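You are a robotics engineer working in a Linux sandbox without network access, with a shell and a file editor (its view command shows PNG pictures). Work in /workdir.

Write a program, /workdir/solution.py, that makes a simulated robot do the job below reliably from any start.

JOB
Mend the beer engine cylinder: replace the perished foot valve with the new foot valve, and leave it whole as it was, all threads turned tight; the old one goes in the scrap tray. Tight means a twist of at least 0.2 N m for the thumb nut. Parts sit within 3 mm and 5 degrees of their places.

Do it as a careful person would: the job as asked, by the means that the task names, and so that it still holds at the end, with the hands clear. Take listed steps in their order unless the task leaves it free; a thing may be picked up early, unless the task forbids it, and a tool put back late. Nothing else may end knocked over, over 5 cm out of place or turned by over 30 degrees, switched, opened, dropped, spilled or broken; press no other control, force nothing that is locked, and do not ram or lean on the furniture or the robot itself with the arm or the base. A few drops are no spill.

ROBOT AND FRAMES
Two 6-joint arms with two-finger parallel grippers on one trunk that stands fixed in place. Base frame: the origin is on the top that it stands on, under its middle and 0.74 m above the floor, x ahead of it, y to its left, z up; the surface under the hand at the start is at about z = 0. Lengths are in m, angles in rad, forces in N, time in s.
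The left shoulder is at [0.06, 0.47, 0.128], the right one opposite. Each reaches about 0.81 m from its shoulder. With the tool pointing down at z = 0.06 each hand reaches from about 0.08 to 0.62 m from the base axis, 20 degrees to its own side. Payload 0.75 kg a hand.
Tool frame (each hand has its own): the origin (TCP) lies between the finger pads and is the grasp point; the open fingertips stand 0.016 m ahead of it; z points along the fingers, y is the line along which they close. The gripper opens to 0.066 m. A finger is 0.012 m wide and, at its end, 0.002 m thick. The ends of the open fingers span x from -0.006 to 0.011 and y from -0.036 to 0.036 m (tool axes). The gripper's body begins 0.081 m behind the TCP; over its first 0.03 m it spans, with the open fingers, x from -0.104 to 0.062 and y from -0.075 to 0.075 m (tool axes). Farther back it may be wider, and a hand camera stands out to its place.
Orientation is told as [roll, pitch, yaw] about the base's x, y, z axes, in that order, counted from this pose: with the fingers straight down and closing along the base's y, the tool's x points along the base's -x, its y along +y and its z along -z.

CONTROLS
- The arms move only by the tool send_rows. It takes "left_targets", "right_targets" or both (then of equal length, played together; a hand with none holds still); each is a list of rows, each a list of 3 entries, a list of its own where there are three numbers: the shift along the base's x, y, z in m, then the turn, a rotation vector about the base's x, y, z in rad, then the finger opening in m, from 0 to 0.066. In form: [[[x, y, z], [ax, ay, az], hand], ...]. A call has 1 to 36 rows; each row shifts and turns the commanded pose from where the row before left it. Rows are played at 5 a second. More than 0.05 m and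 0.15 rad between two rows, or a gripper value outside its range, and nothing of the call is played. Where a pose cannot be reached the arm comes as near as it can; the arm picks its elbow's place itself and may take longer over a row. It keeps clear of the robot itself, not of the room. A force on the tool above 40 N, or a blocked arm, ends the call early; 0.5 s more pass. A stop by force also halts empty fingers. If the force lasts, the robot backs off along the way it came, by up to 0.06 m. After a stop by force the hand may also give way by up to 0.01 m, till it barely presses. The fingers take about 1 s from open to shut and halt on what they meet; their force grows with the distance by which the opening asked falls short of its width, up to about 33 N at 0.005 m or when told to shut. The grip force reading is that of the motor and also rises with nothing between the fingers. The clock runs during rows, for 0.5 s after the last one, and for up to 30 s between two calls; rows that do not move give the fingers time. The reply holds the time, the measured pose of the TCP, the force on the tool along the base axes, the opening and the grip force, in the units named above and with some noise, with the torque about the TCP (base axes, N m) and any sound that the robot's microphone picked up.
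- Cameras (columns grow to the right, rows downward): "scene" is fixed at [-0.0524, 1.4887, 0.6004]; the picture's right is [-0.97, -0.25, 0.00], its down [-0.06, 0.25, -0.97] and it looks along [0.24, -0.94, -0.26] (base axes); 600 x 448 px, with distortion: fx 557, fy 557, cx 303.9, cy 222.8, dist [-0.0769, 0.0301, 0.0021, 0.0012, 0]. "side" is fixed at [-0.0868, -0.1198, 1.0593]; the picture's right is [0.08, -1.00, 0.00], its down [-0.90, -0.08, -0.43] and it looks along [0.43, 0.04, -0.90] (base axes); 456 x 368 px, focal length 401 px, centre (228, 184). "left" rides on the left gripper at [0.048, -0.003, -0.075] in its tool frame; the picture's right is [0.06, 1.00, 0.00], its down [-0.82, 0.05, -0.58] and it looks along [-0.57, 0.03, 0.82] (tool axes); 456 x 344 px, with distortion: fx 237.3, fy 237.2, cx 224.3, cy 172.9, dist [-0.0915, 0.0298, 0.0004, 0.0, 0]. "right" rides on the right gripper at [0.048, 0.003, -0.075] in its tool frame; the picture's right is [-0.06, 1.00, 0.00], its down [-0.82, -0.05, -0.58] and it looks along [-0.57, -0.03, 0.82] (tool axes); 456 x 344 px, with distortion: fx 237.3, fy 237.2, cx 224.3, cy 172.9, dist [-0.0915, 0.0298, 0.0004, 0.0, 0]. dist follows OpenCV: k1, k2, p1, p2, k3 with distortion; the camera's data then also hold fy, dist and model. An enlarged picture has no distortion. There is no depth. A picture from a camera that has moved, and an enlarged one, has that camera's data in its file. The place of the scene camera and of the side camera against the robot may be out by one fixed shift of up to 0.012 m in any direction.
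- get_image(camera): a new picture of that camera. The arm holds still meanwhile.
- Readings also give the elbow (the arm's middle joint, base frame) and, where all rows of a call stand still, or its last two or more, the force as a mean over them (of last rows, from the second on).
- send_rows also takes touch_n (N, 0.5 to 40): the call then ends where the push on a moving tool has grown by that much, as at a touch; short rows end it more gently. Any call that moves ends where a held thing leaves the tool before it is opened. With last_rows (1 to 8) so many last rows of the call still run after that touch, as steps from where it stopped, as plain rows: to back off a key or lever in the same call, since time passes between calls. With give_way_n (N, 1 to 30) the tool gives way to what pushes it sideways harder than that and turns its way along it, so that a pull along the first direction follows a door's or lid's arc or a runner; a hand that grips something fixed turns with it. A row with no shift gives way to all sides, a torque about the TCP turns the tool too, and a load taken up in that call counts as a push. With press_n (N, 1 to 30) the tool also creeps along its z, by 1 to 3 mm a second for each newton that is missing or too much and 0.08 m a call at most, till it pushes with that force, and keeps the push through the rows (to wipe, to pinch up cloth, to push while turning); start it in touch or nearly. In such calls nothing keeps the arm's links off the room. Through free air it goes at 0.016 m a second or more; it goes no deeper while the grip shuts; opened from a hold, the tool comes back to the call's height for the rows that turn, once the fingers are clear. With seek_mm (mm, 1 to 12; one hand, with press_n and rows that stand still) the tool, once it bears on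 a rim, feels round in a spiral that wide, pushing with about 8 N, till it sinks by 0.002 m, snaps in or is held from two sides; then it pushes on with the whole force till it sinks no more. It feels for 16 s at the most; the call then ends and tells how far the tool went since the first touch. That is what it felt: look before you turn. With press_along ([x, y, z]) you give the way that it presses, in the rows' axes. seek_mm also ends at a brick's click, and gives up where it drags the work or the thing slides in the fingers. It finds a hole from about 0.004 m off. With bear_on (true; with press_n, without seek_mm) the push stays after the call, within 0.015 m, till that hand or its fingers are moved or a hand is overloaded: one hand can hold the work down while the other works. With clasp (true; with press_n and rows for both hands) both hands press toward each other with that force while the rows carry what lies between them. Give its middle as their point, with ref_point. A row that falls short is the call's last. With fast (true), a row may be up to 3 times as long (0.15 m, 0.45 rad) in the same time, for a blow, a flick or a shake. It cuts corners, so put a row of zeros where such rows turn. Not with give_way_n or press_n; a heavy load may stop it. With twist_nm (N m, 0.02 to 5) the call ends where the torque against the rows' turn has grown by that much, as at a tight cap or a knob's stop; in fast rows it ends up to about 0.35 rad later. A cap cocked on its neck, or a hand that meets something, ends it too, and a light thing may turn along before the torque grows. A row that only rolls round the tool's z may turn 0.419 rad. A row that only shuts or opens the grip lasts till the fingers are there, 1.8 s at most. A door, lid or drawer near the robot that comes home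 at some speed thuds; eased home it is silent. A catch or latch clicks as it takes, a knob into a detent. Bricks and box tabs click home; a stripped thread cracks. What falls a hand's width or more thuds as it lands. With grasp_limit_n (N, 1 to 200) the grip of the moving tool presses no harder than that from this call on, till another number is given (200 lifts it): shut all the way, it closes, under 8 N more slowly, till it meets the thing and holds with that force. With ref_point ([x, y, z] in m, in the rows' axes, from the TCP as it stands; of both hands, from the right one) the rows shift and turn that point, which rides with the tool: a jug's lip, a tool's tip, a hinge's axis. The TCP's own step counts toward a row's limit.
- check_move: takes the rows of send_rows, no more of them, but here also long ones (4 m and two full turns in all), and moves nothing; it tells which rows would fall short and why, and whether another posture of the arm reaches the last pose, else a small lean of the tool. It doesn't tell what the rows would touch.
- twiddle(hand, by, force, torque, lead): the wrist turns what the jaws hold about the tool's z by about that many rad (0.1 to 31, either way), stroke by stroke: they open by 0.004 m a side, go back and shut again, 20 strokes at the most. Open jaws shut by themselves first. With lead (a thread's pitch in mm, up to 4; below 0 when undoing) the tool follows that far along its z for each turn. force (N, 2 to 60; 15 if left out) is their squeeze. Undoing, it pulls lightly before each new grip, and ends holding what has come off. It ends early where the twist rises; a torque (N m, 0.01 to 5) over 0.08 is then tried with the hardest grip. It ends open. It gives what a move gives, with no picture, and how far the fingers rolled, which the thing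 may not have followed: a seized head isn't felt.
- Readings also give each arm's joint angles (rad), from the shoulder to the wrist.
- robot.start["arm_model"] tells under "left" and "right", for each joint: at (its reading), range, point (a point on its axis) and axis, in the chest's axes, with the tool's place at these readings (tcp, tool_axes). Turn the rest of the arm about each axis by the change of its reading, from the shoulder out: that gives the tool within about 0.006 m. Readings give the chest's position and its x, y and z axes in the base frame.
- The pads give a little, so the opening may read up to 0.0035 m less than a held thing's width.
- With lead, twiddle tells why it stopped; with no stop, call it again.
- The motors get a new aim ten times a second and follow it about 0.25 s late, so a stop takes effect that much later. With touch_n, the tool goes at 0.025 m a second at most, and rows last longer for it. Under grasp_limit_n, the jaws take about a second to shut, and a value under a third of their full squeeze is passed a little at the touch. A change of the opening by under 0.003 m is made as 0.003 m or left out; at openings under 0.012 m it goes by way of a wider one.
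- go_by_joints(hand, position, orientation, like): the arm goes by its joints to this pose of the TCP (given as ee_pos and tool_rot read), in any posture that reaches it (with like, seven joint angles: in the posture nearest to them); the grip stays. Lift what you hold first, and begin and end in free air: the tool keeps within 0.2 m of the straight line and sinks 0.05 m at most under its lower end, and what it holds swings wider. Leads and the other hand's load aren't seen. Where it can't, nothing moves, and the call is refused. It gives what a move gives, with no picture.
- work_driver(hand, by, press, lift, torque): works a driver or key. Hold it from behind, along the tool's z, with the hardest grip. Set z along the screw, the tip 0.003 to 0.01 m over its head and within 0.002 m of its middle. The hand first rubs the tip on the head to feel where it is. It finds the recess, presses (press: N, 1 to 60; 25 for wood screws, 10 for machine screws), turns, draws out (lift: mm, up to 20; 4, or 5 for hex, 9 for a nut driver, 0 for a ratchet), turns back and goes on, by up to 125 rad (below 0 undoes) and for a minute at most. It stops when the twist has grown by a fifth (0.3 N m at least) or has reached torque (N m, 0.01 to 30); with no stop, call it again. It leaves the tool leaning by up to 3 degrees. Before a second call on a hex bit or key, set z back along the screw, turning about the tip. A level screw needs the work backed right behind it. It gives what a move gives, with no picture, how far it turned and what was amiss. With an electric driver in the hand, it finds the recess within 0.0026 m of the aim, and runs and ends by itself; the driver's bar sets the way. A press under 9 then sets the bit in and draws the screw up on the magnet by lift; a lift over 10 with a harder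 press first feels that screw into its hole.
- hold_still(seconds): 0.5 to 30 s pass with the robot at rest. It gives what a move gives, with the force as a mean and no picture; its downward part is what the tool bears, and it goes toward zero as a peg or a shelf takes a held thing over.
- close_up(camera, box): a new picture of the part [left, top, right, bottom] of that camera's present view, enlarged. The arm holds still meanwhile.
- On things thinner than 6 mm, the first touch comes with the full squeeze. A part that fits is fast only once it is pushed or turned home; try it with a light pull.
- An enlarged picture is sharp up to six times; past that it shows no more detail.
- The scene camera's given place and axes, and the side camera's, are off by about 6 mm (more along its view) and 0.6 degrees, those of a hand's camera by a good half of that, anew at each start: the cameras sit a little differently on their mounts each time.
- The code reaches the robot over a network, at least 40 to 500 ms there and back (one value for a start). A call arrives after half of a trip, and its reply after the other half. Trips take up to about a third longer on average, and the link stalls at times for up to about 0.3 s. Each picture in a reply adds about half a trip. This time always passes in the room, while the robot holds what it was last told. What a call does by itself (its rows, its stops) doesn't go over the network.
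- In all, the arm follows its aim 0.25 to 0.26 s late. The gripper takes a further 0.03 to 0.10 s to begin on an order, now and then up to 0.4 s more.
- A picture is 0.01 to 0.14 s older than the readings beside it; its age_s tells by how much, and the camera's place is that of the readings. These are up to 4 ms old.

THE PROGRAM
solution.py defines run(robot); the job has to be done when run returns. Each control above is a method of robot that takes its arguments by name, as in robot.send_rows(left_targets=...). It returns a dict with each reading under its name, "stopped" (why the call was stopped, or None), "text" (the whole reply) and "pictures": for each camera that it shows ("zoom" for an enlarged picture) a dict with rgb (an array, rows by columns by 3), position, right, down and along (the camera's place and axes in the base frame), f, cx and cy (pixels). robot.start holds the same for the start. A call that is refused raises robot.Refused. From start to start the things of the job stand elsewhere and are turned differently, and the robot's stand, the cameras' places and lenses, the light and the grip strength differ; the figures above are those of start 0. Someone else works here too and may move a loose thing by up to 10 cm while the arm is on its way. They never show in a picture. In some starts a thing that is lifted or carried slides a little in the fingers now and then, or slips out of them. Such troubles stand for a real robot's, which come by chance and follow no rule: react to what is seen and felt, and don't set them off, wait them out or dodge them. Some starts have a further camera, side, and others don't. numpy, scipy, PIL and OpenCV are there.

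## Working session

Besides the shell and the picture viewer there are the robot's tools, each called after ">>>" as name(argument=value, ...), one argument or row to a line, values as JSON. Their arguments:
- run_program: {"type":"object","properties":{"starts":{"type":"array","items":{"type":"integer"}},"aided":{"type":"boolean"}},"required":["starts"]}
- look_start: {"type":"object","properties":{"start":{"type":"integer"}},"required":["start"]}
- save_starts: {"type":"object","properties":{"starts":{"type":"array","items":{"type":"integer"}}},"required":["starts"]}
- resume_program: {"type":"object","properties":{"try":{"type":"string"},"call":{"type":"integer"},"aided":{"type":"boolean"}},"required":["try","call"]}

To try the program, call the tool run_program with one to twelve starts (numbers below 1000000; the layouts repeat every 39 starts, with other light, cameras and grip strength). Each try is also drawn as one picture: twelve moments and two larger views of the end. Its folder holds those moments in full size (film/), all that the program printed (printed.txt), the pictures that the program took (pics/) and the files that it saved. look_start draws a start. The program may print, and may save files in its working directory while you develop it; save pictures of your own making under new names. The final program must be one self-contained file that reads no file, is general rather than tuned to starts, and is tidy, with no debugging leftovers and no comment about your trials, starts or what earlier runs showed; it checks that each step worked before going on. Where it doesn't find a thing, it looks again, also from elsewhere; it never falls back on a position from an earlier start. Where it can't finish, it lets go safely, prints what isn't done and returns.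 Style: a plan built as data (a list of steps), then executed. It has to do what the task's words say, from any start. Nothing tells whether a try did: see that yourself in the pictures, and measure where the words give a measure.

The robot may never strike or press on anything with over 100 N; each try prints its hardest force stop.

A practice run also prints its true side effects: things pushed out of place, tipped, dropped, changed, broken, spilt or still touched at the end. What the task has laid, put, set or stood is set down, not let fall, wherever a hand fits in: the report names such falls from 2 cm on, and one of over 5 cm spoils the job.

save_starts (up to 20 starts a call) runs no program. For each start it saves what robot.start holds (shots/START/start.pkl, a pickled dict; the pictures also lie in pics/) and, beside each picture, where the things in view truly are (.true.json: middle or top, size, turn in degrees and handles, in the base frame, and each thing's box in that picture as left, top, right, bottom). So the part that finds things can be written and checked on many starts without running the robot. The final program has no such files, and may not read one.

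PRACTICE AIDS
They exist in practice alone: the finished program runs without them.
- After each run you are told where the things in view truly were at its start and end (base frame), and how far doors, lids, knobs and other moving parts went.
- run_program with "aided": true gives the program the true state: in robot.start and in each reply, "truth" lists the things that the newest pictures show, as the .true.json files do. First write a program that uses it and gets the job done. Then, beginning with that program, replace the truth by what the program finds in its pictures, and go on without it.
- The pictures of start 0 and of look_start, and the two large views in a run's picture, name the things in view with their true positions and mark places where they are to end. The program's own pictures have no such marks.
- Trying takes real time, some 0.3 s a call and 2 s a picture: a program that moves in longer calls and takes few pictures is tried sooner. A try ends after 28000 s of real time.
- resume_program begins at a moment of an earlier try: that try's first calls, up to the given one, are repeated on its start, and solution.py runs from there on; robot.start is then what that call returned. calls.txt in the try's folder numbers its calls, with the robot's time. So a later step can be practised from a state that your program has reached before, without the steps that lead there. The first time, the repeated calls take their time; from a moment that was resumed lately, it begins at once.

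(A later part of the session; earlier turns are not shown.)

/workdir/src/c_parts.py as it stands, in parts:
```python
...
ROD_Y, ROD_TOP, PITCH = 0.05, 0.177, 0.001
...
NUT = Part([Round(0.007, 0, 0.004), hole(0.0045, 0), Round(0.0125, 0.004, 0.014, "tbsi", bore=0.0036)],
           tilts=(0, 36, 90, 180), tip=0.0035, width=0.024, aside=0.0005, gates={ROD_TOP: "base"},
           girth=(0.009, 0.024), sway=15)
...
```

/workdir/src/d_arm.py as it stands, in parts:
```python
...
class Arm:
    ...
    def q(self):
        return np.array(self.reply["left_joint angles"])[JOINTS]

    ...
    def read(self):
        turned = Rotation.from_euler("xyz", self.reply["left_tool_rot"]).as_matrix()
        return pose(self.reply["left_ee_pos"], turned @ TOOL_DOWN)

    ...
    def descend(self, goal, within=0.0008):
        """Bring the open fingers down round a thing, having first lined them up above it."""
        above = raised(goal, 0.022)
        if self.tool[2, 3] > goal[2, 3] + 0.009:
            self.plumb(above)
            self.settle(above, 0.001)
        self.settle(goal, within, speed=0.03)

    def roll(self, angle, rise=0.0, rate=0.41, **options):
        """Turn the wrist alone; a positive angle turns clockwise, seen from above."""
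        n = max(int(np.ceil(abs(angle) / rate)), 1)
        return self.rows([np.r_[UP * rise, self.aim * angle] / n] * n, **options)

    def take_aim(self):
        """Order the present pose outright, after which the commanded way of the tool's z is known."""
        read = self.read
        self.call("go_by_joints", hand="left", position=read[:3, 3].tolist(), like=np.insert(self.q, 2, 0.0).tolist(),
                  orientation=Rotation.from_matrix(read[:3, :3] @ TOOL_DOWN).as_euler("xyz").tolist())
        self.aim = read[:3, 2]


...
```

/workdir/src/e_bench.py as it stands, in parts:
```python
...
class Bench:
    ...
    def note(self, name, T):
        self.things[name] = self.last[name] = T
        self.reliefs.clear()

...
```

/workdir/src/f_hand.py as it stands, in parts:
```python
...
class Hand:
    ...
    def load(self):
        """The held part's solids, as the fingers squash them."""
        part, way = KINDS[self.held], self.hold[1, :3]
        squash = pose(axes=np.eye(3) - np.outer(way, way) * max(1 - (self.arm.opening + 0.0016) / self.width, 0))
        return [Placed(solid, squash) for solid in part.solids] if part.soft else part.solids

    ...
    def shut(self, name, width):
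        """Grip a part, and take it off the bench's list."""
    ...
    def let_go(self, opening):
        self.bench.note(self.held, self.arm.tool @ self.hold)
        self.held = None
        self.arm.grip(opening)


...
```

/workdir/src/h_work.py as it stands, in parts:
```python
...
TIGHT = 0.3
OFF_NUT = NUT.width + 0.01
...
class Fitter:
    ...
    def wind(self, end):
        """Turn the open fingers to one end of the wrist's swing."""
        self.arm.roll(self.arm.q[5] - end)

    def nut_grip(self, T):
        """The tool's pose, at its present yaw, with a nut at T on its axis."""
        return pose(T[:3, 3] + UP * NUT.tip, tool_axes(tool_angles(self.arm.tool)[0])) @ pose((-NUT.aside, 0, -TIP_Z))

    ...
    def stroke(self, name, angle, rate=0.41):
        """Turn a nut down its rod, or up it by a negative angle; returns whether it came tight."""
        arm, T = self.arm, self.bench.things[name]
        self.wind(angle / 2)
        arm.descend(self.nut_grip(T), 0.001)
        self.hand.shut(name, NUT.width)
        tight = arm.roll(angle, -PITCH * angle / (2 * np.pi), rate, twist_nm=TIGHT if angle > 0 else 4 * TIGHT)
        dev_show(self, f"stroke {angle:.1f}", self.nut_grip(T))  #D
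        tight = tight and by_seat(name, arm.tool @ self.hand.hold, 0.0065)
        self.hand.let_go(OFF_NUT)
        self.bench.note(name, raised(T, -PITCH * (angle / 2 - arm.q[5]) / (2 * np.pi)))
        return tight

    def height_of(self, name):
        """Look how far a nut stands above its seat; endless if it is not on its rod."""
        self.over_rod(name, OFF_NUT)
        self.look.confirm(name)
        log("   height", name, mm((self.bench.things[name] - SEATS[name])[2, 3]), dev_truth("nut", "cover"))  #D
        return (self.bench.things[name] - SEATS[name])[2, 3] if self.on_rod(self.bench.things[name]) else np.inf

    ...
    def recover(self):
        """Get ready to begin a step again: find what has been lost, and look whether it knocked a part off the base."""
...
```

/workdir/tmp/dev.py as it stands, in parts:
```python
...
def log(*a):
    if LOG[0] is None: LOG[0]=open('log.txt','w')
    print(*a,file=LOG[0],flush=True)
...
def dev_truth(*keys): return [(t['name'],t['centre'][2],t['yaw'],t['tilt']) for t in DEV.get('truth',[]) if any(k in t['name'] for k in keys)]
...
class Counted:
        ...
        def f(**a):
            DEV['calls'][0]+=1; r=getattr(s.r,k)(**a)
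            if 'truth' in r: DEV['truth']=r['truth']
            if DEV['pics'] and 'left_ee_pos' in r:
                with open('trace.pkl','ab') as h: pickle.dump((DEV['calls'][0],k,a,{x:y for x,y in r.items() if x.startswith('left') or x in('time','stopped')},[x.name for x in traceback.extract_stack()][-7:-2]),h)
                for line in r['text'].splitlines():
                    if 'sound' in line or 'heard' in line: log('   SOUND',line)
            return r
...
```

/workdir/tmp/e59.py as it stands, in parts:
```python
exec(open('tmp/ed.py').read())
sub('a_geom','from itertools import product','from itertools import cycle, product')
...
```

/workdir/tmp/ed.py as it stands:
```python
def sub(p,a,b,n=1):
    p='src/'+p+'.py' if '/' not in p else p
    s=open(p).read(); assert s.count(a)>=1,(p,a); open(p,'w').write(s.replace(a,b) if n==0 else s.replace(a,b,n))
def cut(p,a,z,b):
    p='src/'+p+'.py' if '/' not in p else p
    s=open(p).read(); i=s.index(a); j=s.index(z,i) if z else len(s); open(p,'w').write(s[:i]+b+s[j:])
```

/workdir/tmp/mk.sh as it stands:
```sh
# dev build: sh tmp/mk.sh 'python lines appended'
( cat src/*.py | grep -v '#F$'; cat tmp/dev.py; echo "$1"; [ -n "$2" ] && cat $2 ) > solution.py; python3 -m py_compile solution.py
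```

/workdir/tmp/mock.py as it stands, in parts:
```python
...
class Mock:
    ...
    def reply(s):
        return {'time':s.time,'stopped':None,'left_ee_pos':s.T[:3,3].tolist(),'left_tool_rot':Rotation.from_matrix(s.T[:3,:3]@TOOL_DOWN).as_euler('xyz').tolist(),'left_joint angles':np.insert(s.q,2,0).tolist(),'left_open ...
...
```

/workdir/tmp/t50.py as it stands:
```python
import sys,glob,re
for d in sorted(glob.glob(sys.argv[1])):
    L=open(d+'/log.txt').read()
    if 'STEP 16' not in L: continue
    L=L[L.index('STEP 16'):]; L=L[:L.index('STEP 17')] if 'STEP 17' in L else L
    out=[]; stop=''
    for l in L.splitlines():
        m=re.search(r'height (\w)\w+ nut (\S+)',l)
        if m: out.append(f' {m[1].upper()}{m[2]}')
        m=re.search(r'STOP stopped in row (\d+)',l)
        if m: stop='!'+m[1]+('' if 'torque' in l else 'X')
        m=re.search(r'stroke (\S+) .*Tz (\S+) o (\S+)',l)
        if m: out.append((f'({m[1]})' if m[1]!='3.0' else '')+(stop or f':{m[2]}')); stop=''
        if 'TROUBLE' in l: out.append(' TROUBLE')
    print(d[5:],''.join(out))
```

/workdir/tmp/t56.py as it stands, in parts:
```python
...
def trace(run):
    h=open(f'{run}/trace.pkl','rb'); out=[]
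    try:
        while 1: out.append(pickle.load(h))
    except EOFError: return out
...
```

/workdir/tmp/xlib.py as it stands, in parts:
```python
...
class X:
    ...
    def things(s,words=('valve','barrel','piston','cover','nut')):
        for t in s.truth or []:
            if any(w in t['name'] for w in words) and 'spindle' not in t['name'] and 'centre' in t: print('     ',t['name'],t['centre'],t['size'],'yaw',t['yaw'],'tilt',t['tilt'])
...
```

>>> run_program(
  starts=[472,473],
)

```text
start 472: the program ran to its end; ended at 1078 s after 791 calls; force stops 0; side effects: none; picture: runs/076_start472/film.png
truly, at the start (base frame, m): foot valve middle [0.332, 0.313, 0.017], turned -177.0 degrees; valve cage middle [0.291, 0.185, 0.047], turned -94.0 degrees; steel barrel middle [0.291, 0.185, 0.097], turned -94.0 degrees; piston middle [0.291, 0.185, 0.136], turned -94.0 degrees; top cover middle [0.291, 0.185, 0.165], turned -94.0 degrees; thumb nut middle [0.294, 0.235, 0.172], turned -94.0 degrees; thumb nut middle [0.288, 0.135, 0.172], turned -94.0 degrees; scrap tray top [0.221, 0.005, 0.004], turned 112.0 degrees; tasting glass middle [0.286, -0.621, 0.035], turned 86.0 degrees; tasting glass middle [0.374, -0.627, 0.035], turned 86.0 degrees; tasting glass middle [0.199, -0.615, 0.035], turned 86.0 degrees; red miniature middle [0.368, -0.712, 0.053], turned -94.0 degrees; leaflet middle [0.575, -0.354, 0.133], turned -94.0 degrees; valve spindle middle [0.34, -0.219, 0.043], turned 86.0 degrees; coil spring middle [0.282, -0.215, 0.037], turned 86.0 degrees; blue miniature middle [0.363, -0.777, 0.053], turned -94.0 degrees
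truly, at the end (base frame, m): foot valve middle [0.291, 0.186, 0.035], turned 107.0 degrees; valve cage middle [0.292, 0.185, 0.047], turned -94.0 degrees; steel barrel middle [0.292, 0.187, 0.097], turned -94.0 degrees; piston middle [0.291, 0.186, 0.136], turned -94.0 degrees; top cover middle [0.292, 0.186, 0.165], turned -94.0 degrees; thumb nut middle [0.294, 0.235, 0.172], turned 45.0 degrees; thumb nut middle [0.288, 0.135, 0.172], turned -68.0 degrees; perished foot valve middle [0.225, 0.004, 0.021], turned -163.0 degrees; scrap tray top [0.221, 0.005, 0.004], turned 112.0 degrees; tasting glass middle [0.286, -0.621, 0.035], turned 86.0 degrees; tasting glass middle [0.374, -0.627, 0.035], turned 86.0 degrees; tasting glass middle [0.199, -0.615, 0.035], turned 86.0 degrees; red miniature middle [0.368, -0.712, 0.053], turned -94.0 degrees; leaflet middle [0.575, -0.354, 0.133], turned -94.0 degrees; valve spindle middle [0.34, -0.219, 0.043], turned 86.0 degrees; coil spring middle [0.282, -0.215, 0.037], turned 86.0 degrees
The cylinder is whole again with its new valve, and the old one is in the scrap tray.

start 473: the program ran to its end; ended at 1542 s after 1015 calls; force stops 0; side effects: none; picture: runs/076_start473/film.png
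truly, at the start (base frame, m): foot valve middle [0.518, 0.295, 0.014], turned 65.0 degrees; valve cage middle [0.295, 0.164, 0.047], turned -96.0 degrees; steel barrel middle [0.295, 0.164, 0.097], turned -96.0 degrees; piston middle [0.295, 0.164, 0.136], turned -96.0 degrees; top cover middle [0.295, 0.164, 0.165], turned -96.0 degrees; thumb nut middle [0.3, 0.214, 0.172], turned -96.0 degrees; thumb nut middle [0.29, 0.115, 0.172], turned -96.0 degrees; scrap tray top [0.358, 0.018, 0.004], turned -74.0 degrees; leaflet middle [0.555, -0.387, 0.133], turned -96.0 degrees; tasting glass middle [0.343, -0.651, 0.035], turned 84.0 degrees; tasting glass middle [0.255, -0.641, 0.035], turned 84.0 degrees; valve spindle middle [0.326, -0.241, 0.043], turned 84.0 degrees; coil spring middle [0.268, -0.235, 0.037], turned 84.0 degrees; tasting glass middle [0.168, -0.632, 0.035], turned 84.0 degrees; measure badge middle [0.332, -0.186, 0.022], turned -96.0 degrees; sealing ring middle [0.275, -0.177, 0.033], turned 84.0 degrees
truly, at the end (base frame, m): foot valve middle [0.296, 0.165, 0.035], turned 115.0 degrees; steel barrel middle [0.295, 0.165, 0.097], turned -96.0 degrees; piston middle [0.295, 0.165, 0.136], turned 137.0 degrees; top cover middle [0.295, 0.165, 0.165], turned -96.0 degrees; thumb nut middle [0.3, 0.214, 0.172], turned -53.0 degrees; thumb nut middle [0.29, 0.115, 0.172], turned -93.0 degrees; perished foot valve middle [0.358, 0.016, 0.021], turned -90.0 degrees; scrap tray top [0.358, 0.018, 0.004], turned -74.0 degrees; leaflet middle [0.555, -0.387, 0.133], turned -96.0 degrees; tasting glass middle [0.343, -0.651, 0.035], turned 84.0 degrees; tasting glass middle [0.255, -0.641, 0.035], turned 84.0 degrees; valve spindle middle [0.326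, -0.241, 0.043], turned 84.0 degrees; coil spring middle [0.268, -0.235, 0.037], turned 84.0 degrees; tasting glass middle [0.168, -0.632, 0.035], turned 84.0 degrees; measure badge middle [0.332, -0.186, 0.022], turned -96.0 degrees; sealing ring middle [0.275, -0.177, 0.033], turned 84.0 degrees
Trouble while trying to take off the left nut: the arm was stopped (stopped in row 23 (left hand): the held thing left the tool; the commanded pose is now the measured one)
Trouble while trying to take out the piston: the arm was stopped (stopped in row 10 (left hand): the held thing left the tool; the commanded pose is now the measured one)
Trouble while trying to take out the piston: the fingers did not get the piston
Trouble while trying to take out the valve cage: the arm was stopped (stopped in row 2 (left hand): the held thing left the tool; the commanded pose is now the measured one)
The cylinder is whole again with its new valve, and the old one is in the scrap tray.
```

```bash
cd /workdir && python3 tmp/t50.py 'runs/076*'; python3 tmp/t50.py 'runs/073*'; grep -h "STEP 1[67]" runs/076_start47[23]/log.txt runs/073_start45[59]/log.txt; python3 - <<'E'
import pickle
L=[]
with open('runs/076_start473/trace.pkl','rb') as h:
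    while True:
        try: L.append(pickle.load(h))
        except EOFError: break
for n,k,a,r,st in L:
    if 'tighten' in st and 'twist_nm' in a: print(n,len(a['left_targets']),r['left_ft_force'],r['left_wrist_torque'],r['left_opening'],r['left_joint angles'][-1],(r['stopped'] or '')[:140])
E
```

```text
076_start472  R-0.3:0.09 L1.1(3.4):0.07 R-0.6(2.6):0.09 L0.4:0.07 R-0.7(3.4)!8 L0.5(2.6)!26 R-1.1!7 L-0.5(3.4)!7 R-0.2(2.6)!6
076_start473  R0.3:0.06 L0.4(3.4)!34 R0.3(2.6):0.2 L-0.4!7 R-0.5(3.4)!14 L-0.5(2.6)!4
073_start447  R0.2:0.07 L0.8:0.09 R-0.5:0.07 L0.3:0.07 R-0.9!12 L-0.0!25 R-0.8!5 L-0.4!3 R-0.8!6
073_start451  R-0.0:0.04 L1.0:0.08 R-0.1:0.06 L0.3:0.09 R-0.6!20 L-0.1!7 R-0.9!5 L-0.2!7
073_start452  R0.3:0.05 L0.8:0.07 R-0.0:0.04 L0.4:0.07 R-0.5:0.07 L-0.1:0.09 R-0.6!19 L-0.7!10 R-0.5!4 L-0.9!3
073_start453  R0.7:0.05 L0.4:0.03 R0.4:0.05 L0.7:0.05 R-0.5!25 L-0.1!14 R-0.3!3 L-0.5!6
073_start454  R-0.1:0.1 L0.0:0.09 R0.1!28 L-0.1!16 R-0.7!5 L-0.1!3
073_start455  R1.3:0.05 L0.6:0.1 R0.8:0.06 L-0.2:0.09 R0.3:0.09 L-0.3:0.26 R-0.3:0.12 L-1.1!3 R-0.5!30 L-0.8 TROUBLE R-0.3!17 L-0.8 TROUBLE R-0.5!3 L-1.0 TROUBLE R-0.3!3 L-1.1 TROUBLE R-0.6!4 L-0.6!3 R-1.2!5
073_start456  R0.9:0.02 L1.0:0.07 R-0.2:0.07 L0.5:0.06 R-0.1:0.11 L0.3:0.1 R0.7:0.35 L-0.4!5 R-0.7!3 L-0.8!4
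073_start457  R0.6:0.08 L0.1:0.06 R-0.1:0.05 L-0.1!30 R-0.6:0.27 L-0.6!3 R-0.6!7 L-0.5!3
073_start458  R1.0:0.02 L0.7:0.07 R-0.4:0.05 L-0.1:0.08 R-1.0:0.07 L-0.5!22 R-1.1!15 L-0.9!6 R-1.3!9
073_start459  R1.4:0.05 L0.6:0.05 R0.6:0.07 L0.3:0.18 R0.2:0.1 L-0.4 TROUBLE R-0.2!24 L-0.5!3 R-0.5!3 L-0.3!3
073_start460  R-0.1:0.08 L1.0:0.06 R-0.3:0.12 L0.3:0.1 R-0.6!4 L-0.1!15 R-0.6!5
073_start461  R1.4:0.06 L-0.2:0.06 R0.4:0.05 L-0.3!21 R0.5:0.19 L-0.7!7 R-0.2!23 L-0.9!7 R0.3!3 L-0.7!7
STEP 16 tighten the nuts t=888 call 663 cpu 68
STEP 17 make sure that the cylinder is whole t=1066 call 782 cpu 74
STEP 16 tighten the nuts t=1407 call 928 cpu 235
STEP 17 make sure that the cylinder is whole t=1529 call 1006 cpu 239
STEP 16 tighten the nuts t=1108 call 740 cpu 110
STEP 17 make sure that the cylinder is whole t=1568 call 1050 cpu 121
STEP 16 tighten the nuts t=834 call 637 cpu 57
STEP 17 make sure that the cylinder is whole t=1034 call 775 cpu 62
940 30 [-1.2, 5.5, -0.8] [-0.14, -0.12, 0.06] 0.0245 -1.494 
953 34 [0.5, 0.7, 0.1] [0.19, 0.16, -0.13] 0.0245 -1.642 stopped in row 34 (left hand): the torque grew by the amount asked; the commanded pose is now the measured one
969 26 [-1.1, 3.2, 0.0] [0.05, -0.02, 0.2] 0.0226 -1.293 
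982 30 [-0.2, 1.1, 0.3] [-0.03, 0.02, -0.17] 0.0229 1.012 stopped in row 7 (left hand): the torque grew by the amount asked; the commanded pose is now the measured one
994 34 [-1.0, -0.3, 2.7] [0.01, -0.04, -0.04] 0.0232 0.429 stopped in row 14 (left hand): the torque grew by the amount asked; the commanded pose is now the measured one
1005 26 [-0.8, 1.1, -0.1] [-0.04, 0.0, -0.18] 0.0226 1.009 stopped in row 4 (left hand): the torque grew by the amount asked; the commanded pose is now the measured one
```

```bash
cd /workdir && cat > tmp/t74.py <<'E'
import pickle,glob,sys,numpy as np
rows=[]
for d in sorted(sum((glob.glob(g) for g in sys.argv[1:]),[])):
    L=[]
    try:
        with open(d+'/trace.pkl','rb') as h:
            while True:
                try: L.append(pickle.load(h))
                except EOFError: break
    except FileNotFoundError: continue
    for i,(n,k,a,r,st) in enumerate(L):
        if 'tighten' in st and 'twist_nm' in a and 'run_down' not in st:
            p=L[i-1][3]; s=r['stopped'] or ''
            kind='twist' if 'torque grew' in s else 'LEFT' if 'left the tool' in s else 'FORCE' if 'force' in s else 'none'
            rows.append((d[5:],n,p['left_wrist_torque'][2],p['left_opening'],kind,p['left_joint angles'][-1]-r['left_joint angles'][-1],r['left_wrist_torque'][2],np.hypot(*(np.array(r['left_ee_pos'])-p['left_ee_pos'])[:2])*1000,p['left_grasp_force'],np.hypot(*p['left_ft_force'][:2]),a['twist_nm']))
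print(len(rows))
T=np.array([r[2] for r in rows])
for lo,hi in zip([-1,-.2,-.1,-.05,0,.05,.1,.15,.2],[-.2,-.1,-.05,0,.05,.1,.15,.2,1]):
    R=[r for r in rows if lo<=r[2]<hi]
    print(lo,hi,len(R),{k:sum(r[4]==k for r in R) for k in('twist','none','LEFT','FORCE')},'early',sum(r[4]=='twist' and r[5]<0.8 for r in R))
for r in rows:
    if r[4] in('LEFT','FORCE') or r[7]>4: print(*[round(x,3) if isinstance(x,float) else x for x in r])
E
python3 tmp/t74.py 'runs/06[5-9]*' 'runs/07*'
```

```text
398
-1 -0.2 0 {'twist': 0, 'none': 0, 'LEFT': 0, 'FORCE': 0} early 0
-0.2 -0.1 2 {'twist': 2, 'none': 0, 'LEFT': 0, 'FORCE': 0} early 2
-0.1 -0.05 44 {'twist': 27, 'none': 17, 'LEFT': 0, 'FORCE': 0} early 25
-0.05 0 119 {'twist': 48, 'none': 71, 'LEFT': 0, 'FORCE': 0} early 33
0 0.05 127 {'twist': 49, 'none': 78, 'LEFT': 0, 'FORCE': 0} early 27
0.05 0.1 78 {'twist': 46, 'none': 31, 'LEFT': 1, 'FORCE': 0} early 29
0.1 0.15 23 {'twist': 17, 'none': 3, 'LEFT': 3, 'FORCE': 0} early 12
0.15 0.2 5 {'twist': 3, 'none': 0, 'LEFT': 2, 'FORCE': 0} early 2
0.2 1 0 {'twist': 0, 'none': 0, 'LEFT': 0, 'FORCE': 0} early 0
065_start425 804 0.12 0.024 LEFT 1.826 -0.01 19.164 32.9 0.86 0.3
071_start448 770 0.15 0.023 twist 1.171 -0.01 16.145 33.1 0.361 0.3
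073_start451 692 -0.05 0.023 none 2.988 0.04 5.507 32.8 5.515 0.3
073_start455 903 0.09 0.024 LEFT 1.599 -0.03 18.949 32.7 1.204 0.3
073_start455 938 0.18 0.024 LEFT 1.687 -0.01 18.974 32.7 0.922 0.3
073_start455 970 0.17 0.024 LEFT 2.246 -0.03 18.513 33.3 3.048 0.3
073_start455 1002 0.1 0.024 LEFT 1.636 -0.04 18.728 32.5 0.51 0.3
073_start459 713 0.13 0.024 LEFT 1.359 0.0 18.439 33.4 2.121 0.3
```

```bash
cd /workdir && grep -E "shut |turn |open " runs/074_start455/log.txt | sed -E 's/ t=[0-9]+//; s/\[ *[-0-9. ]+\] F/F/' | cut -c1-130 | head -70
```

```text
   open off [-0.6 -0.5 -0.1] F [0.1, 0.0, -1.6] Tz 0.04 o 33.7 q5 1.49
   shut on left nut: 23.6
   shut 33.3 off [-1.2 -1.2  1.2] F [-0.2, -1.1, 0.3] Tz 0.02 o 23.6 q5 1.49
     turn [-101.0, -3.0] off [-1.8 -2.1  1.3] F [-2.8, -0.1, 0.2] Tz 0.42 o 24.0 q5 1.42
     turn [-101.0, -3.0] off [-3.5 -2.4  1.3] F [-3.2, 1.9, 0.2] Tz 0.09 o 23.5 q5 1.30
     turn [-101.0, -3.0] off [-5.  -2.7  1.2] F [-4.9, 1.9, 0.8] Tz 0.11 o 22.8 q5 1.20
     turn [-101.0, -3.0] off [-6.  -2.8  1.5] F [-5.9, 3.5, 0.7] Tz 0.28 o 22.3 q5 1.11
     turn [-101.0, -3.0] off [-7.1 -2.4  1.5] F [-7.2, 3.7, -0.5] Tz 0.4 o 22.3 q5 1.01
     turn [-101.0, -3.0] off [-8.1 -2.2  1.5] F [-9.2, 5.3, 0.1] Tz 0.43 o 21.8 q5 0.91
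     turn [-101.0, -3.0] off [-9.2 -1.6  1.9] F [-10.7, 6.2, 0.6] Tz 0.29 o 20.6 q5 0.81
     turn [-101.0, -3.0] off [-10.6  -0.2   1.9] F [-12.5, 8.3, 0.9] Tz 0.16 o 18.4 q5 0.70
   open off [-0.8  0.6 -0.5] F [-0.2, 2.3, -1.8] Tz 0.03 o 34.3 q5 1.00
   shut on left nut: 23.0
   shut 33.5 off [-0.5  0.1  0. ] F [-1.6, 1.8, -0.4] Tz -0.02 o 23.0 q5 1.00
     turn [-101.0, -3.0] off [-1.1  0.  -0.1] F [-1.1, 1.9, -0.3] Tz 0.32 o 22.8 q5 0.91
     turn [-101.0, -3.0] off [-1.8 -0.5  0. ] F [-1.7, 1.9, -0.6] Tz 0.53 o 23.0 q5 0.82
     turn [-101.0, -3.0] off [-3.  -0.3  0. ] F [-5.6, 4.0, 0.0] Tz 0.46 o 23.5 q5 0.72
     turn [-101.0, -3.0] off [-4.6  0.1  0.1] F [-6.4, 5.2, -0.3] Tz 0.29 o 23.3 q5 0.61
     turn [-101.0, -3.0] off [-5.8  1.   0. ] F [-9.1, 7.6, 0.8] Tz 0.16 o 22.8 q5 0.51
     turn [-101.0, -3.0] off [-6.9  2.1  0.1] F [-9.8, 10.5, 1.7] Tz 0.36 o 21.9 q5 0.41
     turn [-101.0, -3.0] off [-6.8  2.9  0.2] F [-7.8, 7.6, -0.2] Tz 0.29 o 22.1 q5 0.31
     turn [-101.0, -3.0] off [-6.7  3.2  0.2] F [-10.0, 8.8, -1.5] Tz 0.46 o 22.3 q5 0.22
   open off [ 0.   1.  -0.8] F [1.2, -0.4, 1.1] Tz 0.03 o 34.2 q5 0.49
   shut on left nut: 24.5
   shut 33.3 off [-0.3  0.1 -1.6] F [1.2, -0.7, 4.0] Tz 0.05 o 24.5 q5 0.49
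     turn [-101.0, -3.0] off [-0.7  0.3 -1.6] F [1.3, -0.5, 3.0] Tz 0.02 o 24.1 q5 0.39
     turn [-101.0, -3.0] off [-1.5  0.9 -1.8] F [-2.3, 2.6, 5.9] Tz 0.08 o 23.3 q5 0.29
     turn [-101.0, -3.0] off [-1.4  1.  -1.9] F [-1.4, 1.3, 3.9] Tz 0.19 o 22.8 q5 0.19
     turn [-101.0, -3.0] off [-0.7  0.4 -1.9] F [0.3, -0.3, 4.6] Tz 0.37 o 22.8 q5 0.10
     turn [-101.0, -3.0] off [-0.5  0.2 -2. ] F [-0.9, -0.4, 5.8] Tz 0.54 o 23.1 q5 0.01
     turn [-102.0, -3.0] off [-1.1  0.9 -2.2] F [-1.9, 1.3, 5.3] Tz 0.52 o 23.8 q5 -0.09
     turn [-102.0, -3.0] off [-1.7  1.7 -2.2] F [-3.1, 3.4, 5.7] Tz 0.43 o 24.1 q5 -0.20
     turn [-102.0, -3.0] off [-2.3  3.4 -2.3] F [-3.8, 4.2, 7.7] Tz 0.12 o 23.6 q5 -0.31
   open off [ 0.2 -0.3 -0.6] F [-0.3, -0.8, 0.8] Tz 0.03 o 33.7 q5 -0.02
   shut on left nut: 23.5
   shut 32.7 off [ 0.   0.  -1.5] F [-1.0, -0.6, 3.4] Tz 0.23 o 23.5 q5 -0.02
     turn [-102.0, -3.0] off [-0.9  0.8 -1.5] F [-3.6, 0.6, 6.1] Tz 0.46 o 24.0 q5 -0.10
     turn [-102.0, -3.0] off [-1.6  1.3 -1.7] F [-3.8, 2.3, 5.8] Tz 0.47 o 24.1 q5 -0.20
     turn [-102.0, -3.0] off [-2.1  2.8 -1.8] F [-3.5, 2.7, 7.2] Tz 0.17 o 24.0 q5 -0.31
     turn [-102.0, -3.0] off [-2.3  4.1 -1.7] F [-5.4, 5.5, 7.6] Tz 0.27 o 23.3 q5 -0.41
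     turn [-102.0, -3.0] off [-2.6  5.1 -1.7] F [-6.5, 6.7, 7.8] Tz 0.25 o 22.8 q5 -0.51
     turn [-102.0, -3.0] off [-2.3  6.4 -1.5] F [-7.1, 7.8, 8.5] Tz 0.4 o 22.4 q5 -0.60
     turn [-102.0, -3.0] off [-2.   5.7 -1.9] F [-5.1, 4.5, 5.5] Tz 0.21 o 22.8 q5 -0.70
     turn [-102.0, -3.0] off [-1.7  5.  -1.7] F [-4.4, 3.6, 4.6] Tz 0.39 o 22.8 q5 -0.81
   open off [-0.2 -0.5  0. ] F [1.7, -3.5, 0.7] Tz 0.04 o 33.8 q5 1.97
   shut on left nut: 24.1
   shut 32.8 off [ 0.  -0.5 -0.1] F [3.0, -1.2, 0.5] Tz -0.01 o 24.1 q5 1.97
     turn [-102.0, -3.0] off [-0.5 -1.6  0.1] F [1.7, -1.1, 0.2] Tz 0.06 o 23.5 q5 1.87
     turn [-102.0, -3.0] off [-1.  -2.   0.1] F [1.8, -1.7, 2.0] Tz 0.2 o 22.8 q5 1.77
     turn [-102.0, -3.0] off [-0.5 -1.3  0. ] F [3.3, -2.7, 3.0] Tz 0.34 o 22.8 q5 1.68
     turn [-102.0, -3.0] off [-0.7 -1.5  0.1] F [1.6, -1.9, 0.0] Tz 0.42 o 23.0 q5 1.58
     turn [-102.0, -3.0] off [-1.7 -2.4  0.1] F [-1.0, -2.3, -0.2] Tz 0.44 o 23.5 q5 1.48
     turn [-102.0, -3.0] off [-3.  -2.9 -0.1] F [-1.5, -2.2, 0.3] Tz 0.31 o 23.1 q5 1.38
     turn [-102.0, -3.0] off [-4.6 -3.2 -0.1] F [-3.2, -0.3, 3.2] Tz 0.07 o 22.4 q5 1.27
     turn [-102.0, -3.0] off [-6.1 -3.2 -0. ] F [-3.2, 0.7, 2.1] Tz 0.2 o 21.8 q5 1.17
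   open off [-0.1  0.1  0.4] F [-2.2, 4.1, -0.8] Tz 0.02 o 33.7 q5 1.51
   shut on right nut: 24.1
   shut 33.2 off [ 0.3  0.3 -0.1] F [-1.9, 2.6, -0.4] Tz -0.07 o 24.1 q5 1.51
     turn [-102.0, -3.0] off [ 0.   0.3 -0.1] F [-4.0, 2.8, 0.7] Tz -0.01 o 23.6 q5 1.42
     turn [-102.0, -3.0] off [-0.6 -0.2 -0.1] F [-3.3, 2.5, -0.8] Tz 0.12 o 23.0 q5 1.32
     turn [-102.0, -3.0] off [-0.1  0.2 -0.3] F [-2.6, 0.0, 0.2] Tz 0.28 o 22.8 q5 1.22
     turn [-102.0, -7.0] off [ 0.1  0.2 -0.3] F [-1.5, 2.3, -0.6] Tz 0.48 o 22.8 q5 1.13
     turn [-102.0, -12.0] off [ 0.1  0.2 -0.3] F [-3.3, 2.3, 0.8] Tz 0.5 o 22.8 q5 1.03
     turn [-102.0, -18.0] off [ 0.1  0.1 -0.3] F [-2.4, 0.3, 0.7] Tz 0.36 o 23.0 q5 0.93
     turn [-102.0, -23.0] off [ 0.   0.1 -0.3] F [-2.3, 0.4, -0.4] Tz 0.54 o 23.0 q5 0.83
     turn [-102.0, -28.0] off [ 0.   0.1 -0.3] F [-2.8, 1.5, 0.2] Tz 0.54 o 23.0 q5 0.74
```

```bash
cd /workdir && cat >> tmp/t74.py <<'E'
from itertools import groupby
for d,R in groupby(rows,key=lambda r:r[0]):
    R=list(R); first=next((i for i,r in enumerate(R) if r[4]!='none'),len(R))
    print(d,' '.join(f"{r[2]+r[10]:.2f}"+({'twist':f'!{r[5]:.1f}','none':f':{r[6]:.2f}/{r[7]:.0f}'}.get(r[4],r[4])) for r in R[first:]))
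E
python3 tmp/t74.py 'runs/06[5-9]*' 'runs/07*' | tail -n +19 | cut -c1-170
```

```text
065_start415 0.37!1.6 0.37!1.9 0.40!0.0 0.31!0.4 0.48!0.1
065_start416 0.26!2.9 0.35!0.6 0.20!0.3 0.36!0.1
065_start418 0.26!1.7 0.34!0.5 0.17!0.2 0.24!0.4
065_start419 0.27!0.5 0.33:0.41/1 0.36!0.6 0.32!0.1 0.38!0.6
065_start420 0.24!0.2 0.27!1.0 0.26!0.3
065_start421 0.36!1.4 0.35!1.3 0.36!0.5
065_start422 0.33!0.8 0.33!0.5 0.37!0.1
065_start423 0.41!0.8 0.28!1.8 0.23!0.0 0.22!0.4 0.27!0.0
065_start424 0.32!1.3 0.26!0.4 0.36!0.5
065_start425 0.27!2.3 0.42LEFT 0.39!0.1 0.26!0.1 0.44!0.1
065_start426 0.31!2.2 0.32!1.6 0.26!0.0 0.42!0.2 0.42!0.1
067_start427 0.30!0.5 0.39!2.1 0.26!0.4 0.22!0.1 0.21!0.5
067_start428 0.30!0.0 0.24!1.4 0.42!0.0
067_start429 0.36!2.8 0.33!0.9 0.38!0.5 0.39!0.1
067_start430 0.33!2.1 0.33:0.35/2 0.27!0.1 0.36!0.2 0.29!0.0
067_start431 0.29!1.2 0.30!1.4 0.25!0.3
067_start432 0.30!2.9 0.35!0.5 0.40!0.3 0.23!0.5
067_start434 0.39!0.4 0.28!0.9 0.21!0.4
067_start435 0.32!1.1 0.28:0.22/0 0.33!0.3 0.27!0.6 0.27!0.3
067_start436 0.34!1.4 0.31!2.9 0.35!0.0 0.27!0.5 0.40!0.1
067_start437 0.40!1.6 0.25!0.5 0.27!0.1 0.28!0.4
067_start438 0.23!0.1 0.38!0.2 0.22!0.2
071_start439 0.37!2.6 0.20!0.9 0.18!0.1 0.36!0.3
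071_start440 0.36!0.7 0.33!0.5 0.30!0.0
071_start441 0.31!0.6 0.31!0.3 0.38!0.7
071_start442 0.27!1.8 0.31!2.1 0.27!0.2 0.24!0.6 0.21!0.3
071_start443 0.32!0.8 0.37!0.1 0.42!0.1
071_start444 0.37!1.6 0.28:0.19/1 0.31!0.0 0.36!2.1 0.30!0.0 0.27!0.6 0.35!0.0
071_start445 0.38!2.8 0.30!1.5 0.25!0.3 0.27!0.1 0.21!0.3
071_start446 0.30!0.1 0.44!0.7 0.20!0.2
071_start448 0.29!2.3 0.33!2.4 0.45!1.2 0.29!0.1 0.35!0.0 0.28!0.1
071_start449 0.34!2.0 0.38!0.6 0.22!0.3 0.36!0.1
071_start450 0.28!1.3 0.32!1.3 0.23!0.3
073_start447 0.26!1.1 0.32!2.3 0.28!0.3 0.34!0.2 0.22!0.4
073_start451 0.38!1.9 0.21!0.6 0.28!0.3 0.31!0.5
073_start452 0.32!1.8 0.39!0.9 0.21!0.2 0.32!0.1
073_start453 0.34!2.4 0.36!1.2 0.29!0.1 0.33!0.4
073_start454 0.29!2.6 0.32!1.5 0.44!0.3 0.32!0.1
073_start455 0.34!0.0 0.27!2.9 0.39LEFT 0.42!1.6 0.48LEFT 0.21!0.0 0.47LEFT 0.33!0.1 0.40LEFT 0.29!0.2 0.29!0.0 0.26!0.2
073_start456 0.36!0.3 0.33!0.1 0.26!0.2
073_start457 0.26!2.9 0.27:0.27/2 0.28!0.0 0.39!0.6 0.31!0.1
073_start458 0.31!2.1 0.35!1.4 0.21!0.4 0.44!0.7
073_start459 0.43LEFT 0.37!2.3 0.39!0.0 0.41!0.2 0.47!0.1
073_start460 0.20!0.3 0.39!1.4 0.33!0.3
073_start461 0.37!2.0 0.34:0.19/1 0.29!0.5 0.32!2.1 0.34!0.5 0.29!0.1 0.36!0.5
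076_start472 0.26!0.7 0.41!2.5 0.37!0.6 0.35!0.5 0.33!0.4
076_start473 0.26!3.3 0.23:0.20/1 0.22!0.4 0.40!1.3 0.21!0.3
```

```bash
cd /workdir && cat > tmp/e60.py <<'E'
exec(open('tmp/ed.py').read())
sub('d_arm','''    def take_aim(self):
''','''    def screw(self, angle, rise, rate, torque):
        """Roll till the torque against the turn, counting what the grip already bears, is this high; returns whether."""
        borne = np.sign(angle) * self.reply["left_wrist_torque"][2]
        return self.roll(angle, rise, rate, twist_nm=float(max(torque - borne, 0.1)))

    def take_aim(self):
'''.replace('''"""Roll till the torque against the turn, counting what the grip already bears, is this high; returns whether."""''','''"""Roll, but stop at this torque, which counts the twist that the grip itself gives; returns whether it came."""'''))
sub('h_work','''        tight = arm.roll(angle, -PITCH * angle / (2 * np.pi), rate, twist_nm=TIGHT if angle > 0 else 4 * TIGHT)
''','''        tight = arm.screw(angle, -PITCH * angle / (2 * np.pi), rate, TIGHT if angle > 0 else 4 * TIGHT)
''')
E
python3 tmp/e60.py && cat > tmp/x8.py <<'E'
def probe(f):
    a=f.arm
    for name in ("left nut","right nut"):
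        f.height_of(name); T=f.bench.things[name]
        f.wind(1.0); a.descend(f.nut_grip(T),0.001); f.hand.shut(name,NUT.width)
        out=[]; y0=np.array([x[2] for x in dev_truth("nut")])
        for k in range(16):
            try: a.roll(0.05,0,0.05)
            except Trouble as t: log(t); break
            y=np.array([x[2] for x in dev_truth("nut")])
            d=np.abs((y-y0+180)%360-180).max() if len(y)==len(y0) else -1
            out.append(f'{a.reply["left_wrist_torque"][2]}/{d:.0f}')
            if d>5 or a.reply["left_wrist_torque"][2]>0.45: break
        print('PROBE',name,*out)
        f.hand.let_go(OFF_NUT); f.bench.note(name,T)
    return True
def many(f):
    probe(f)
    out=[]
    for k in range(24):
        name=("left nut","left nut","right nut")[k%3]
        try:
            f.height_of(name); angle=2.4+0.047*k
            r=f.stroke(name,angle,0.1); out.append(f'{name[0]}{int(r)}:{angle/2-f.arm.q[5]:.1f}')
        except Trouble as t:
            out.append('TROUBLE'); f.recover()
    print(*out)
    return True
HOOKS[17]=many if MANY else probe
E
sh tmp/mk.sh 'RESUME=("073_start455",16); LAST=18; MANY=1' tmp/x8.py
```

```text
(no output)
```

>>> resume_program(
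  try="073_start455",
  call=740,
  aided=true,
)

```text
start 455: the program ran to its end; ended at 1928 s after 591 calls; force stops 0; side effects: none; picture: runs/077_start455/film.png
truly, at the start (base frame, m): foot valve middle [0.197, 0.189, 0.017], turned -139.0 degrees; valve cage middle [0.311, 0.172, 0.047], turned -96.0 degrees; steel barrel middle [0.311, 0.172, 0.097], turned -96.0 degrees; piston middle [0.311, 0.172, 0.136], turned -96.0 degrees; top cover middle [0.311, 0.172, 0.165], turned -96.0 degrees; thumb nut middle [0.316, 0.222, 0.172], turned -96.0 degrees; thumb nut middle [0.305, 0.123, 0.172], turned -96.0 degrees; scrap tray top [0.435, 0.222, 0.004], turned -170.0 degrees; tasting glass middle [0.269, -0.633, 0.035], turned 84.0 degrees; tasting glass middle [0.356, -0.643, 0.035], turned 84.0 degrees; tasting glass middle [0.181, -0.623, 0.035], turned 84.0 degrees; leaflet middle [0.57, -0.38, 0.133], turned -96.0 degrees; valve spindle middle [0.341, -0.234, 0.043], turned 84.0 degrees; scrap tray middle [0.435, 0.222, 0.013], turned -170.0 degrees; coil spring middle [0.283, -0.227, 0.037], turned 84.0 degrees; red miniature middle [0.346, -0.727, 0.053], turned -96.0 degrees
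truly, at the end (base frame, m): foot valve middle [0.311, 0.172, 0.035], turned -33.0 degrees; valve cage middle [0.31, 0.173, 0.047], turned -96.0 degrees; steel barrel middle [0.311, 0.173, 0.097], turned -96.0 degrees; piston middle [0.312, 0.173, 0.136], turned -96.0 degrees; top cover middle [0.311, 0.173, 0.165], turned -97.0 degrees; thumb nut middle [0.316, 0.222, 0.172], turned -108.0 degrees; thumb nut middle [0.305, 0.123, 0.172], turned 7.0 degrees; perished foot valve middle [0.435, 0.221, 0.021], turned -67.0 degrees; scrap tray top [0.435, 0.222, 0.004], turned -170.0 degrees; scrap tray middle [0.435, 0.222, 0.013], turned -170.0 degrees; leaflet middle [0.623, 0.13, 0.133], turned -96.0 degrees; sealing ring middle [0.29, -0.169, 0.033], turned 84.0 degrees; tasting glass middle [0.269, -0.633, 0.035], turned 84.0 degrees; measure badge middle [0.347, -0.178, 0.022], turned -96.0 degrees; tasting glass middle [0.356, -0.643, 0.035], turned 84.0 degrees; tasting glass middle [0.181, -0.623, 0.035], turned 84.0 degrees
PROBE left nut 0.02/0 0.04/0 0.14/0 0.16/0 0.4/0 0.5/1
PROBE right nut 0.03/0 0.12/0 0.21/1 0.24/2 0.33/4 0.31/7
l1:0.4 l1:0.5 r1:0.3 l1:0.5 l1:0.1 r1:0.2 l1:0.0 l1:0.0 r1:0.4 l1:0.0 l1:0.0 r1:0.6 l1:0.0 l1:0.0 r1:0.0 l1:0.0 l1:0.0 r1:0.0 l1:0.1 l1:0.1 r1:0.2 TROUBLE l1:0.2 r1:0.3
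```

```bash
cd /workdir && python3 tmp/t74.py 'runs/077*' | tail -n 1; grep -E "height|stroke|TROUBLE|STEP" runs/077_start455/log.txt | sed -E "s/\('thumb nut', //g; s/\('top cover', //; s/ t=[0-9]+ off (\[[^]]*\]) \[[^]]*\]/ \1/" | awk '/height/{printf "%s",$0; next}{print}' | cut -c1-200 | sed -E 's/ +/ /g'; grep TROUBLE runs/077_start455/log.txt
```

```text
077_start455 0.30!0.2 0.30:0.28/3 0.30!0.0 0.30!0.2 0.30!0.5
STEP 16 tighten the nuts t=1109 call 740 cpu 1
 height right nut 1.3 [0.165, -97.0, 0), 0.173, 36.0, 0), 0.175, 178.0, 0)] stroke 3.0 [-0.2 0.3 -1.3] F [-1.9, 1.2, 0.6] Tz 0.06 o 24.0 q5 -1.50
 height left nut 0.4 [0.165, -97.0, 0), 0.173, 36.0, 0), 0.174, 8.0, 0)] stroke 3.4 [-0.4 0.4 -1.1] F [-3.3, 4.0, -0.1] Tz 0.06 o 22.8 q5 -1.72
 height right nut 1.7 [0.165, -97.0, 0), 0.172, -161.0, 0), 0.174, 8.0, 0)] stroke 2.6 [ 0.8 2.2 -1. ] F [4.3, -4.3, -1.8] Tz 0.08 o 23.0 q5 -1.33
 height left nut -0.1 [0.165, -97.0, 0), 0.172, -161.0, 0), 0.174, -145.0, 0)] stroke 3.0 [ 0.5 1.7 -0.6] F [0.5, -0.6, -2.3] Tz 0.07 o 22.8 q5 -1.54
 height right nut -0.0 [0.165, -97.0, 0), 0.172, 28.0, 0), 0.174, -145.0, 0)] stroke 3.4 [ 0.7 1.8 -0.5] F [-2.0, 3.3, 0.7] Tz 0.06 o 23.6 q5 -1.73
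 height left nut -0.5 [0.165, -97.0, 0), 0.172, 28.0, 0), 0.173, 17.0, 0)] stroke 2.6 [-0.1 1.1 -1. ] F [2.0, -0.1, 0.6] Tz 0.07 o 24.0 q5 -1.32
 height right nut -0.3 [0.165, -96.0, 1), 0.172, -108.0, 0), 0.173, 17.0, 0)] stroke 3.0 [ 0. 1. -0.5] F [-3.1, 4.0, 0.8] Tz 0.16 o 23.0 q5 -1.49
 height left nut -0.8 [0.165, -97.0, 1), 0.172, -108.0, 0), 0.173, -156.0, 0)] stroke 3.4 [-0.3 -0.7 -0.4] F [1.2, -0.6, 0.0] Tz -0.1 o 22.8 q5 1.51
 height right nut -0.1 [0.165, -97.0, 1), 0.172, -109.0, 0), 0.173, -156.0, 0)] stroke 2.6 [ 1.2 2. -0.1] F [2.6, -2.0, 0.8] Tz 0.28 o 22.8 q5 -1.26
 height left nut -0.8 [0.165, -97.0, 0), 0.172, -109.0, 0), 0.172, 78.0, 0)] stroke 3.0 [-1.4 -1.6 0.1] F [-1.4, -1.1, 0.2] Tz -0.1 o 23.1 q5 1.44
 height right nut -0.1 [0.165, -97.0, 0), 0.172, -109.0, 0), 0.172, 78.0, 0)] stroke 3.4 [-0.1 -0.9 1.3] F [0.0, -1.7, 0.2] Tz -0.05 o 23.5 q5 1.50
 height left nut -1.1 [0.165, -97.0, 0), 0.172, -109.0, 0), 0.172, 64.0, 0)] stroke 2.6 [0.5 0.4 0.4] F [0.7, -0.1, -1.2] Tz -0.1 o 22.8 q5 0.76
STEP 17 make sure that the cylinder is whole t=1386 call 915 cpu 9
 height left nut -0.9 [0.165, -97.0, 0), 0.172, -109.0, 0), 0.172, 64.0, 0)] height right nut 0.0 [0.165, -97.0, 0), 0.172, -109.0, 0), 0.172, 64.0, 0)] height left nut -1.0 [0.165, -97.0, 0), 0
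 height left nut -1.0 [0.165, -97.0, 0), 0.172, -109.0, 0), 0.172, 57.0, 0)] stroke 2.4 [-1.3 -0.2 0.9] F [-0.5, -0.8, 0.4] Tz -0.22 o 22.8 q5 0.74
 height right nut -0.7 [0.165, -97.0, 0), 0.172, -109.0, 0), 0.172, 57.0, 0)] stroke 2.5 [ 0.2 -0.2 -0.2] F [0.5, -0.7, -0.2] Tz -0.15 o 24.1 q5 0.92
 height left nut -1.1 [0.165, -97.0, 0), 0.172, -109.0, 0), 0.172, 37.0, 0)] stroke 2.5 [-0.6 0.2 0.5] F [-0.5, 0.6, 0.4] Tz -0.13 o 22.8 q5 0.75
 height left nut -1.0 [0.165, -97.0, 0), 0.172, -109.0, 0), 0.172, 37.0, 0)] stroke 2.6 [-0.2 0.4 0.1] F [1.0, -0.1, -1.7] Tz -0.27 o 24.5 q5 1.23
 height right nut -0.6 [0.165, -97.0, 0), 0.172, -108.0, 0), 0.172, 37.0, 0)] stroke 2.6 [-1.1 -0.4 -0.9] F [1.2, -0.6, 1.6] Tz -0.15 o 22.8 q5 1.06
 height left nut -1.0 [0.165, -97.0, 0), 0.172, -108.0, 0), 0.172, 33.0, 0)] stroke 2.7 [ 0.1 0.6 -0.2] F [-0.5, 0.7, -0.1] Tz -0.2 o 24.3 q5 1.31
 height left nut -0.7 [0.165, -97.0, 0), 0.172, -108.0, 0), 0.172, 33.0, 0)] stroke 2.7 [ 0.3 -0. -0.4] F [-1.3, -0.2, -1.3] Tz -0.16 o 24.1 q5 1.33
 height right nut -0.2 [0.165, -97.0, 0), 0.172, -108.0, 0), 0.172, 33.0, 0)] stroke 2.8 [-0. -0.2 0.2] F [0.9, -1.5, 0.5] Tz -0.18 o 22.8 q5 0.94
 height left nut -1.1 [0.165, -97.0, 0), 0.172, -108.0, 0), 0.172, 26.0, 0)] stroke 2.8 [-1.4 -1.3 0.1] F [-0.5, -1.1, 0.6] Tz -0.01 o 23.5 q5 1.40
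 height left nut -0.7 [0.165, -97.0, 0), 0.172, -108.0, 0), 0.172, 26.0, 0)] stroke 2.9 [-1.5 -2. 0.2] F [-0.2, -1.7, -1.2] Tz -0.11 o 23.3 q5 1.41
 height right nut -0.6 [0.165, -97.0, 0), 0.172, -108.0, 0), 0.172, 26.0, 0)] stroke 2.9 [-1.8 -0.5 -0.6] F [1.2, -0.7, 0.1] Tz -0.19 o 22.8 q5 0.88
 height left nut -1.1 [0.165, -97.0, 0), 0.172, -108.0, 0), 0.172, 23.0, 0)] stroke 3.0 [-0.7 -0.7 0.5] F [-0.6, -1.6, -0.2] Tz -0.01 o 23.1 q5 1.46
 height left nut -0.8 [0.165, -97.0, 0), 0.172, -109.0, 0), 0.172, 23.0, 0)] stroke 3.0 [-1.7 -2.6 -1.9] F [-0.3, -0.5, -1.5] Tz -0.13 o 22.8 q5 1.48
 height right nut -0.6 [0.165, -97.0, 0), 0.172, -109.0, 0), 0.172, 23.0, 0)] stroke 3.1 [-0.4 -1.3 1.2] F [0.9, -0.5, 0.5] Tz -0.06 o 23.1 q5 1.51
 height left nut -0.8 [0.165, -97.0, 0), 0.172, -109.0, 0), 0.172, 18.0, 0)] stroke 3.1 [-0.1 -0.8 0.3] F [0.4, -2.1, -0.2] Tz -0.13 o 23.0 q5 1.52
 height left nut -0.9 [0.165, -97.0, 0), 0.172, -109.0, 0), 0.172, 18.0, 0)] stroke 3.2 [-0.3 -0.4 -0.4] F [-0.1, -0.6, -0.2] Tz -0.21 o 22.8 q5 1.53
 height right nut -0.0 [0.165, -97.0, 0), 0.172, -109.0, 0), 0.172, 18.0, 0)] stroke 3.2 [ 0.6 -0.2 -0.8] F [-0.3, 0.9, 1.9] Tz -0.37 o 22.8 q5 1.56
 height left nut -0.8 [0.165, -97.0, 0), 0.172, -109.0, 0), 0.172, 14.0, 0)] stroke 3.2 [-0.7 -1.5 -1.5] F [-0.4, -0.6, 0.9] Tz -0.2 o 22.8 q5 1.53
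 height left nut -1.0 [0.165, -97.0, 0), 0.172, -109.0, 0), 0.172, 14.0, 0)] stroke 3.3 [-0. -0.1 0. ] F [0.8, -1.2, -0.1] Tz -0.11 o 22.8 q5 1.54
 height right nut -0.1 [0.165, -97.0, 0), 0.172, -109.0, 0), 0.172, 14.0, 0)] stroke 3.3 [ 0.5 -0.5 -0.8] F [1.2, -0.7, 1.2] Tz -0.39 o 22.8 q5 1.49
 height left nut -0.8 [0.165, -97.0, 0), 0.172, -109.0, 0), 0.172, 10.0, 0)] height left nut -0.4 [0.165, -97.0, 0), 0.172, -108.0, 0), 0.172, 10.0, 0)] stroke 3.4 [-0.8 -1.2 -1.5] F [-0.2, -0.8
 height right nut -0.3 [0.165, -97.0, 0), 0.172, -108.0, 0), 0.172, 10.0, 0)] stroke 3.5 [0.9 0.1 0.6] F [0.9, -1.1, -0.1] Tz -0.34 o 22.8 q5 1.43
```

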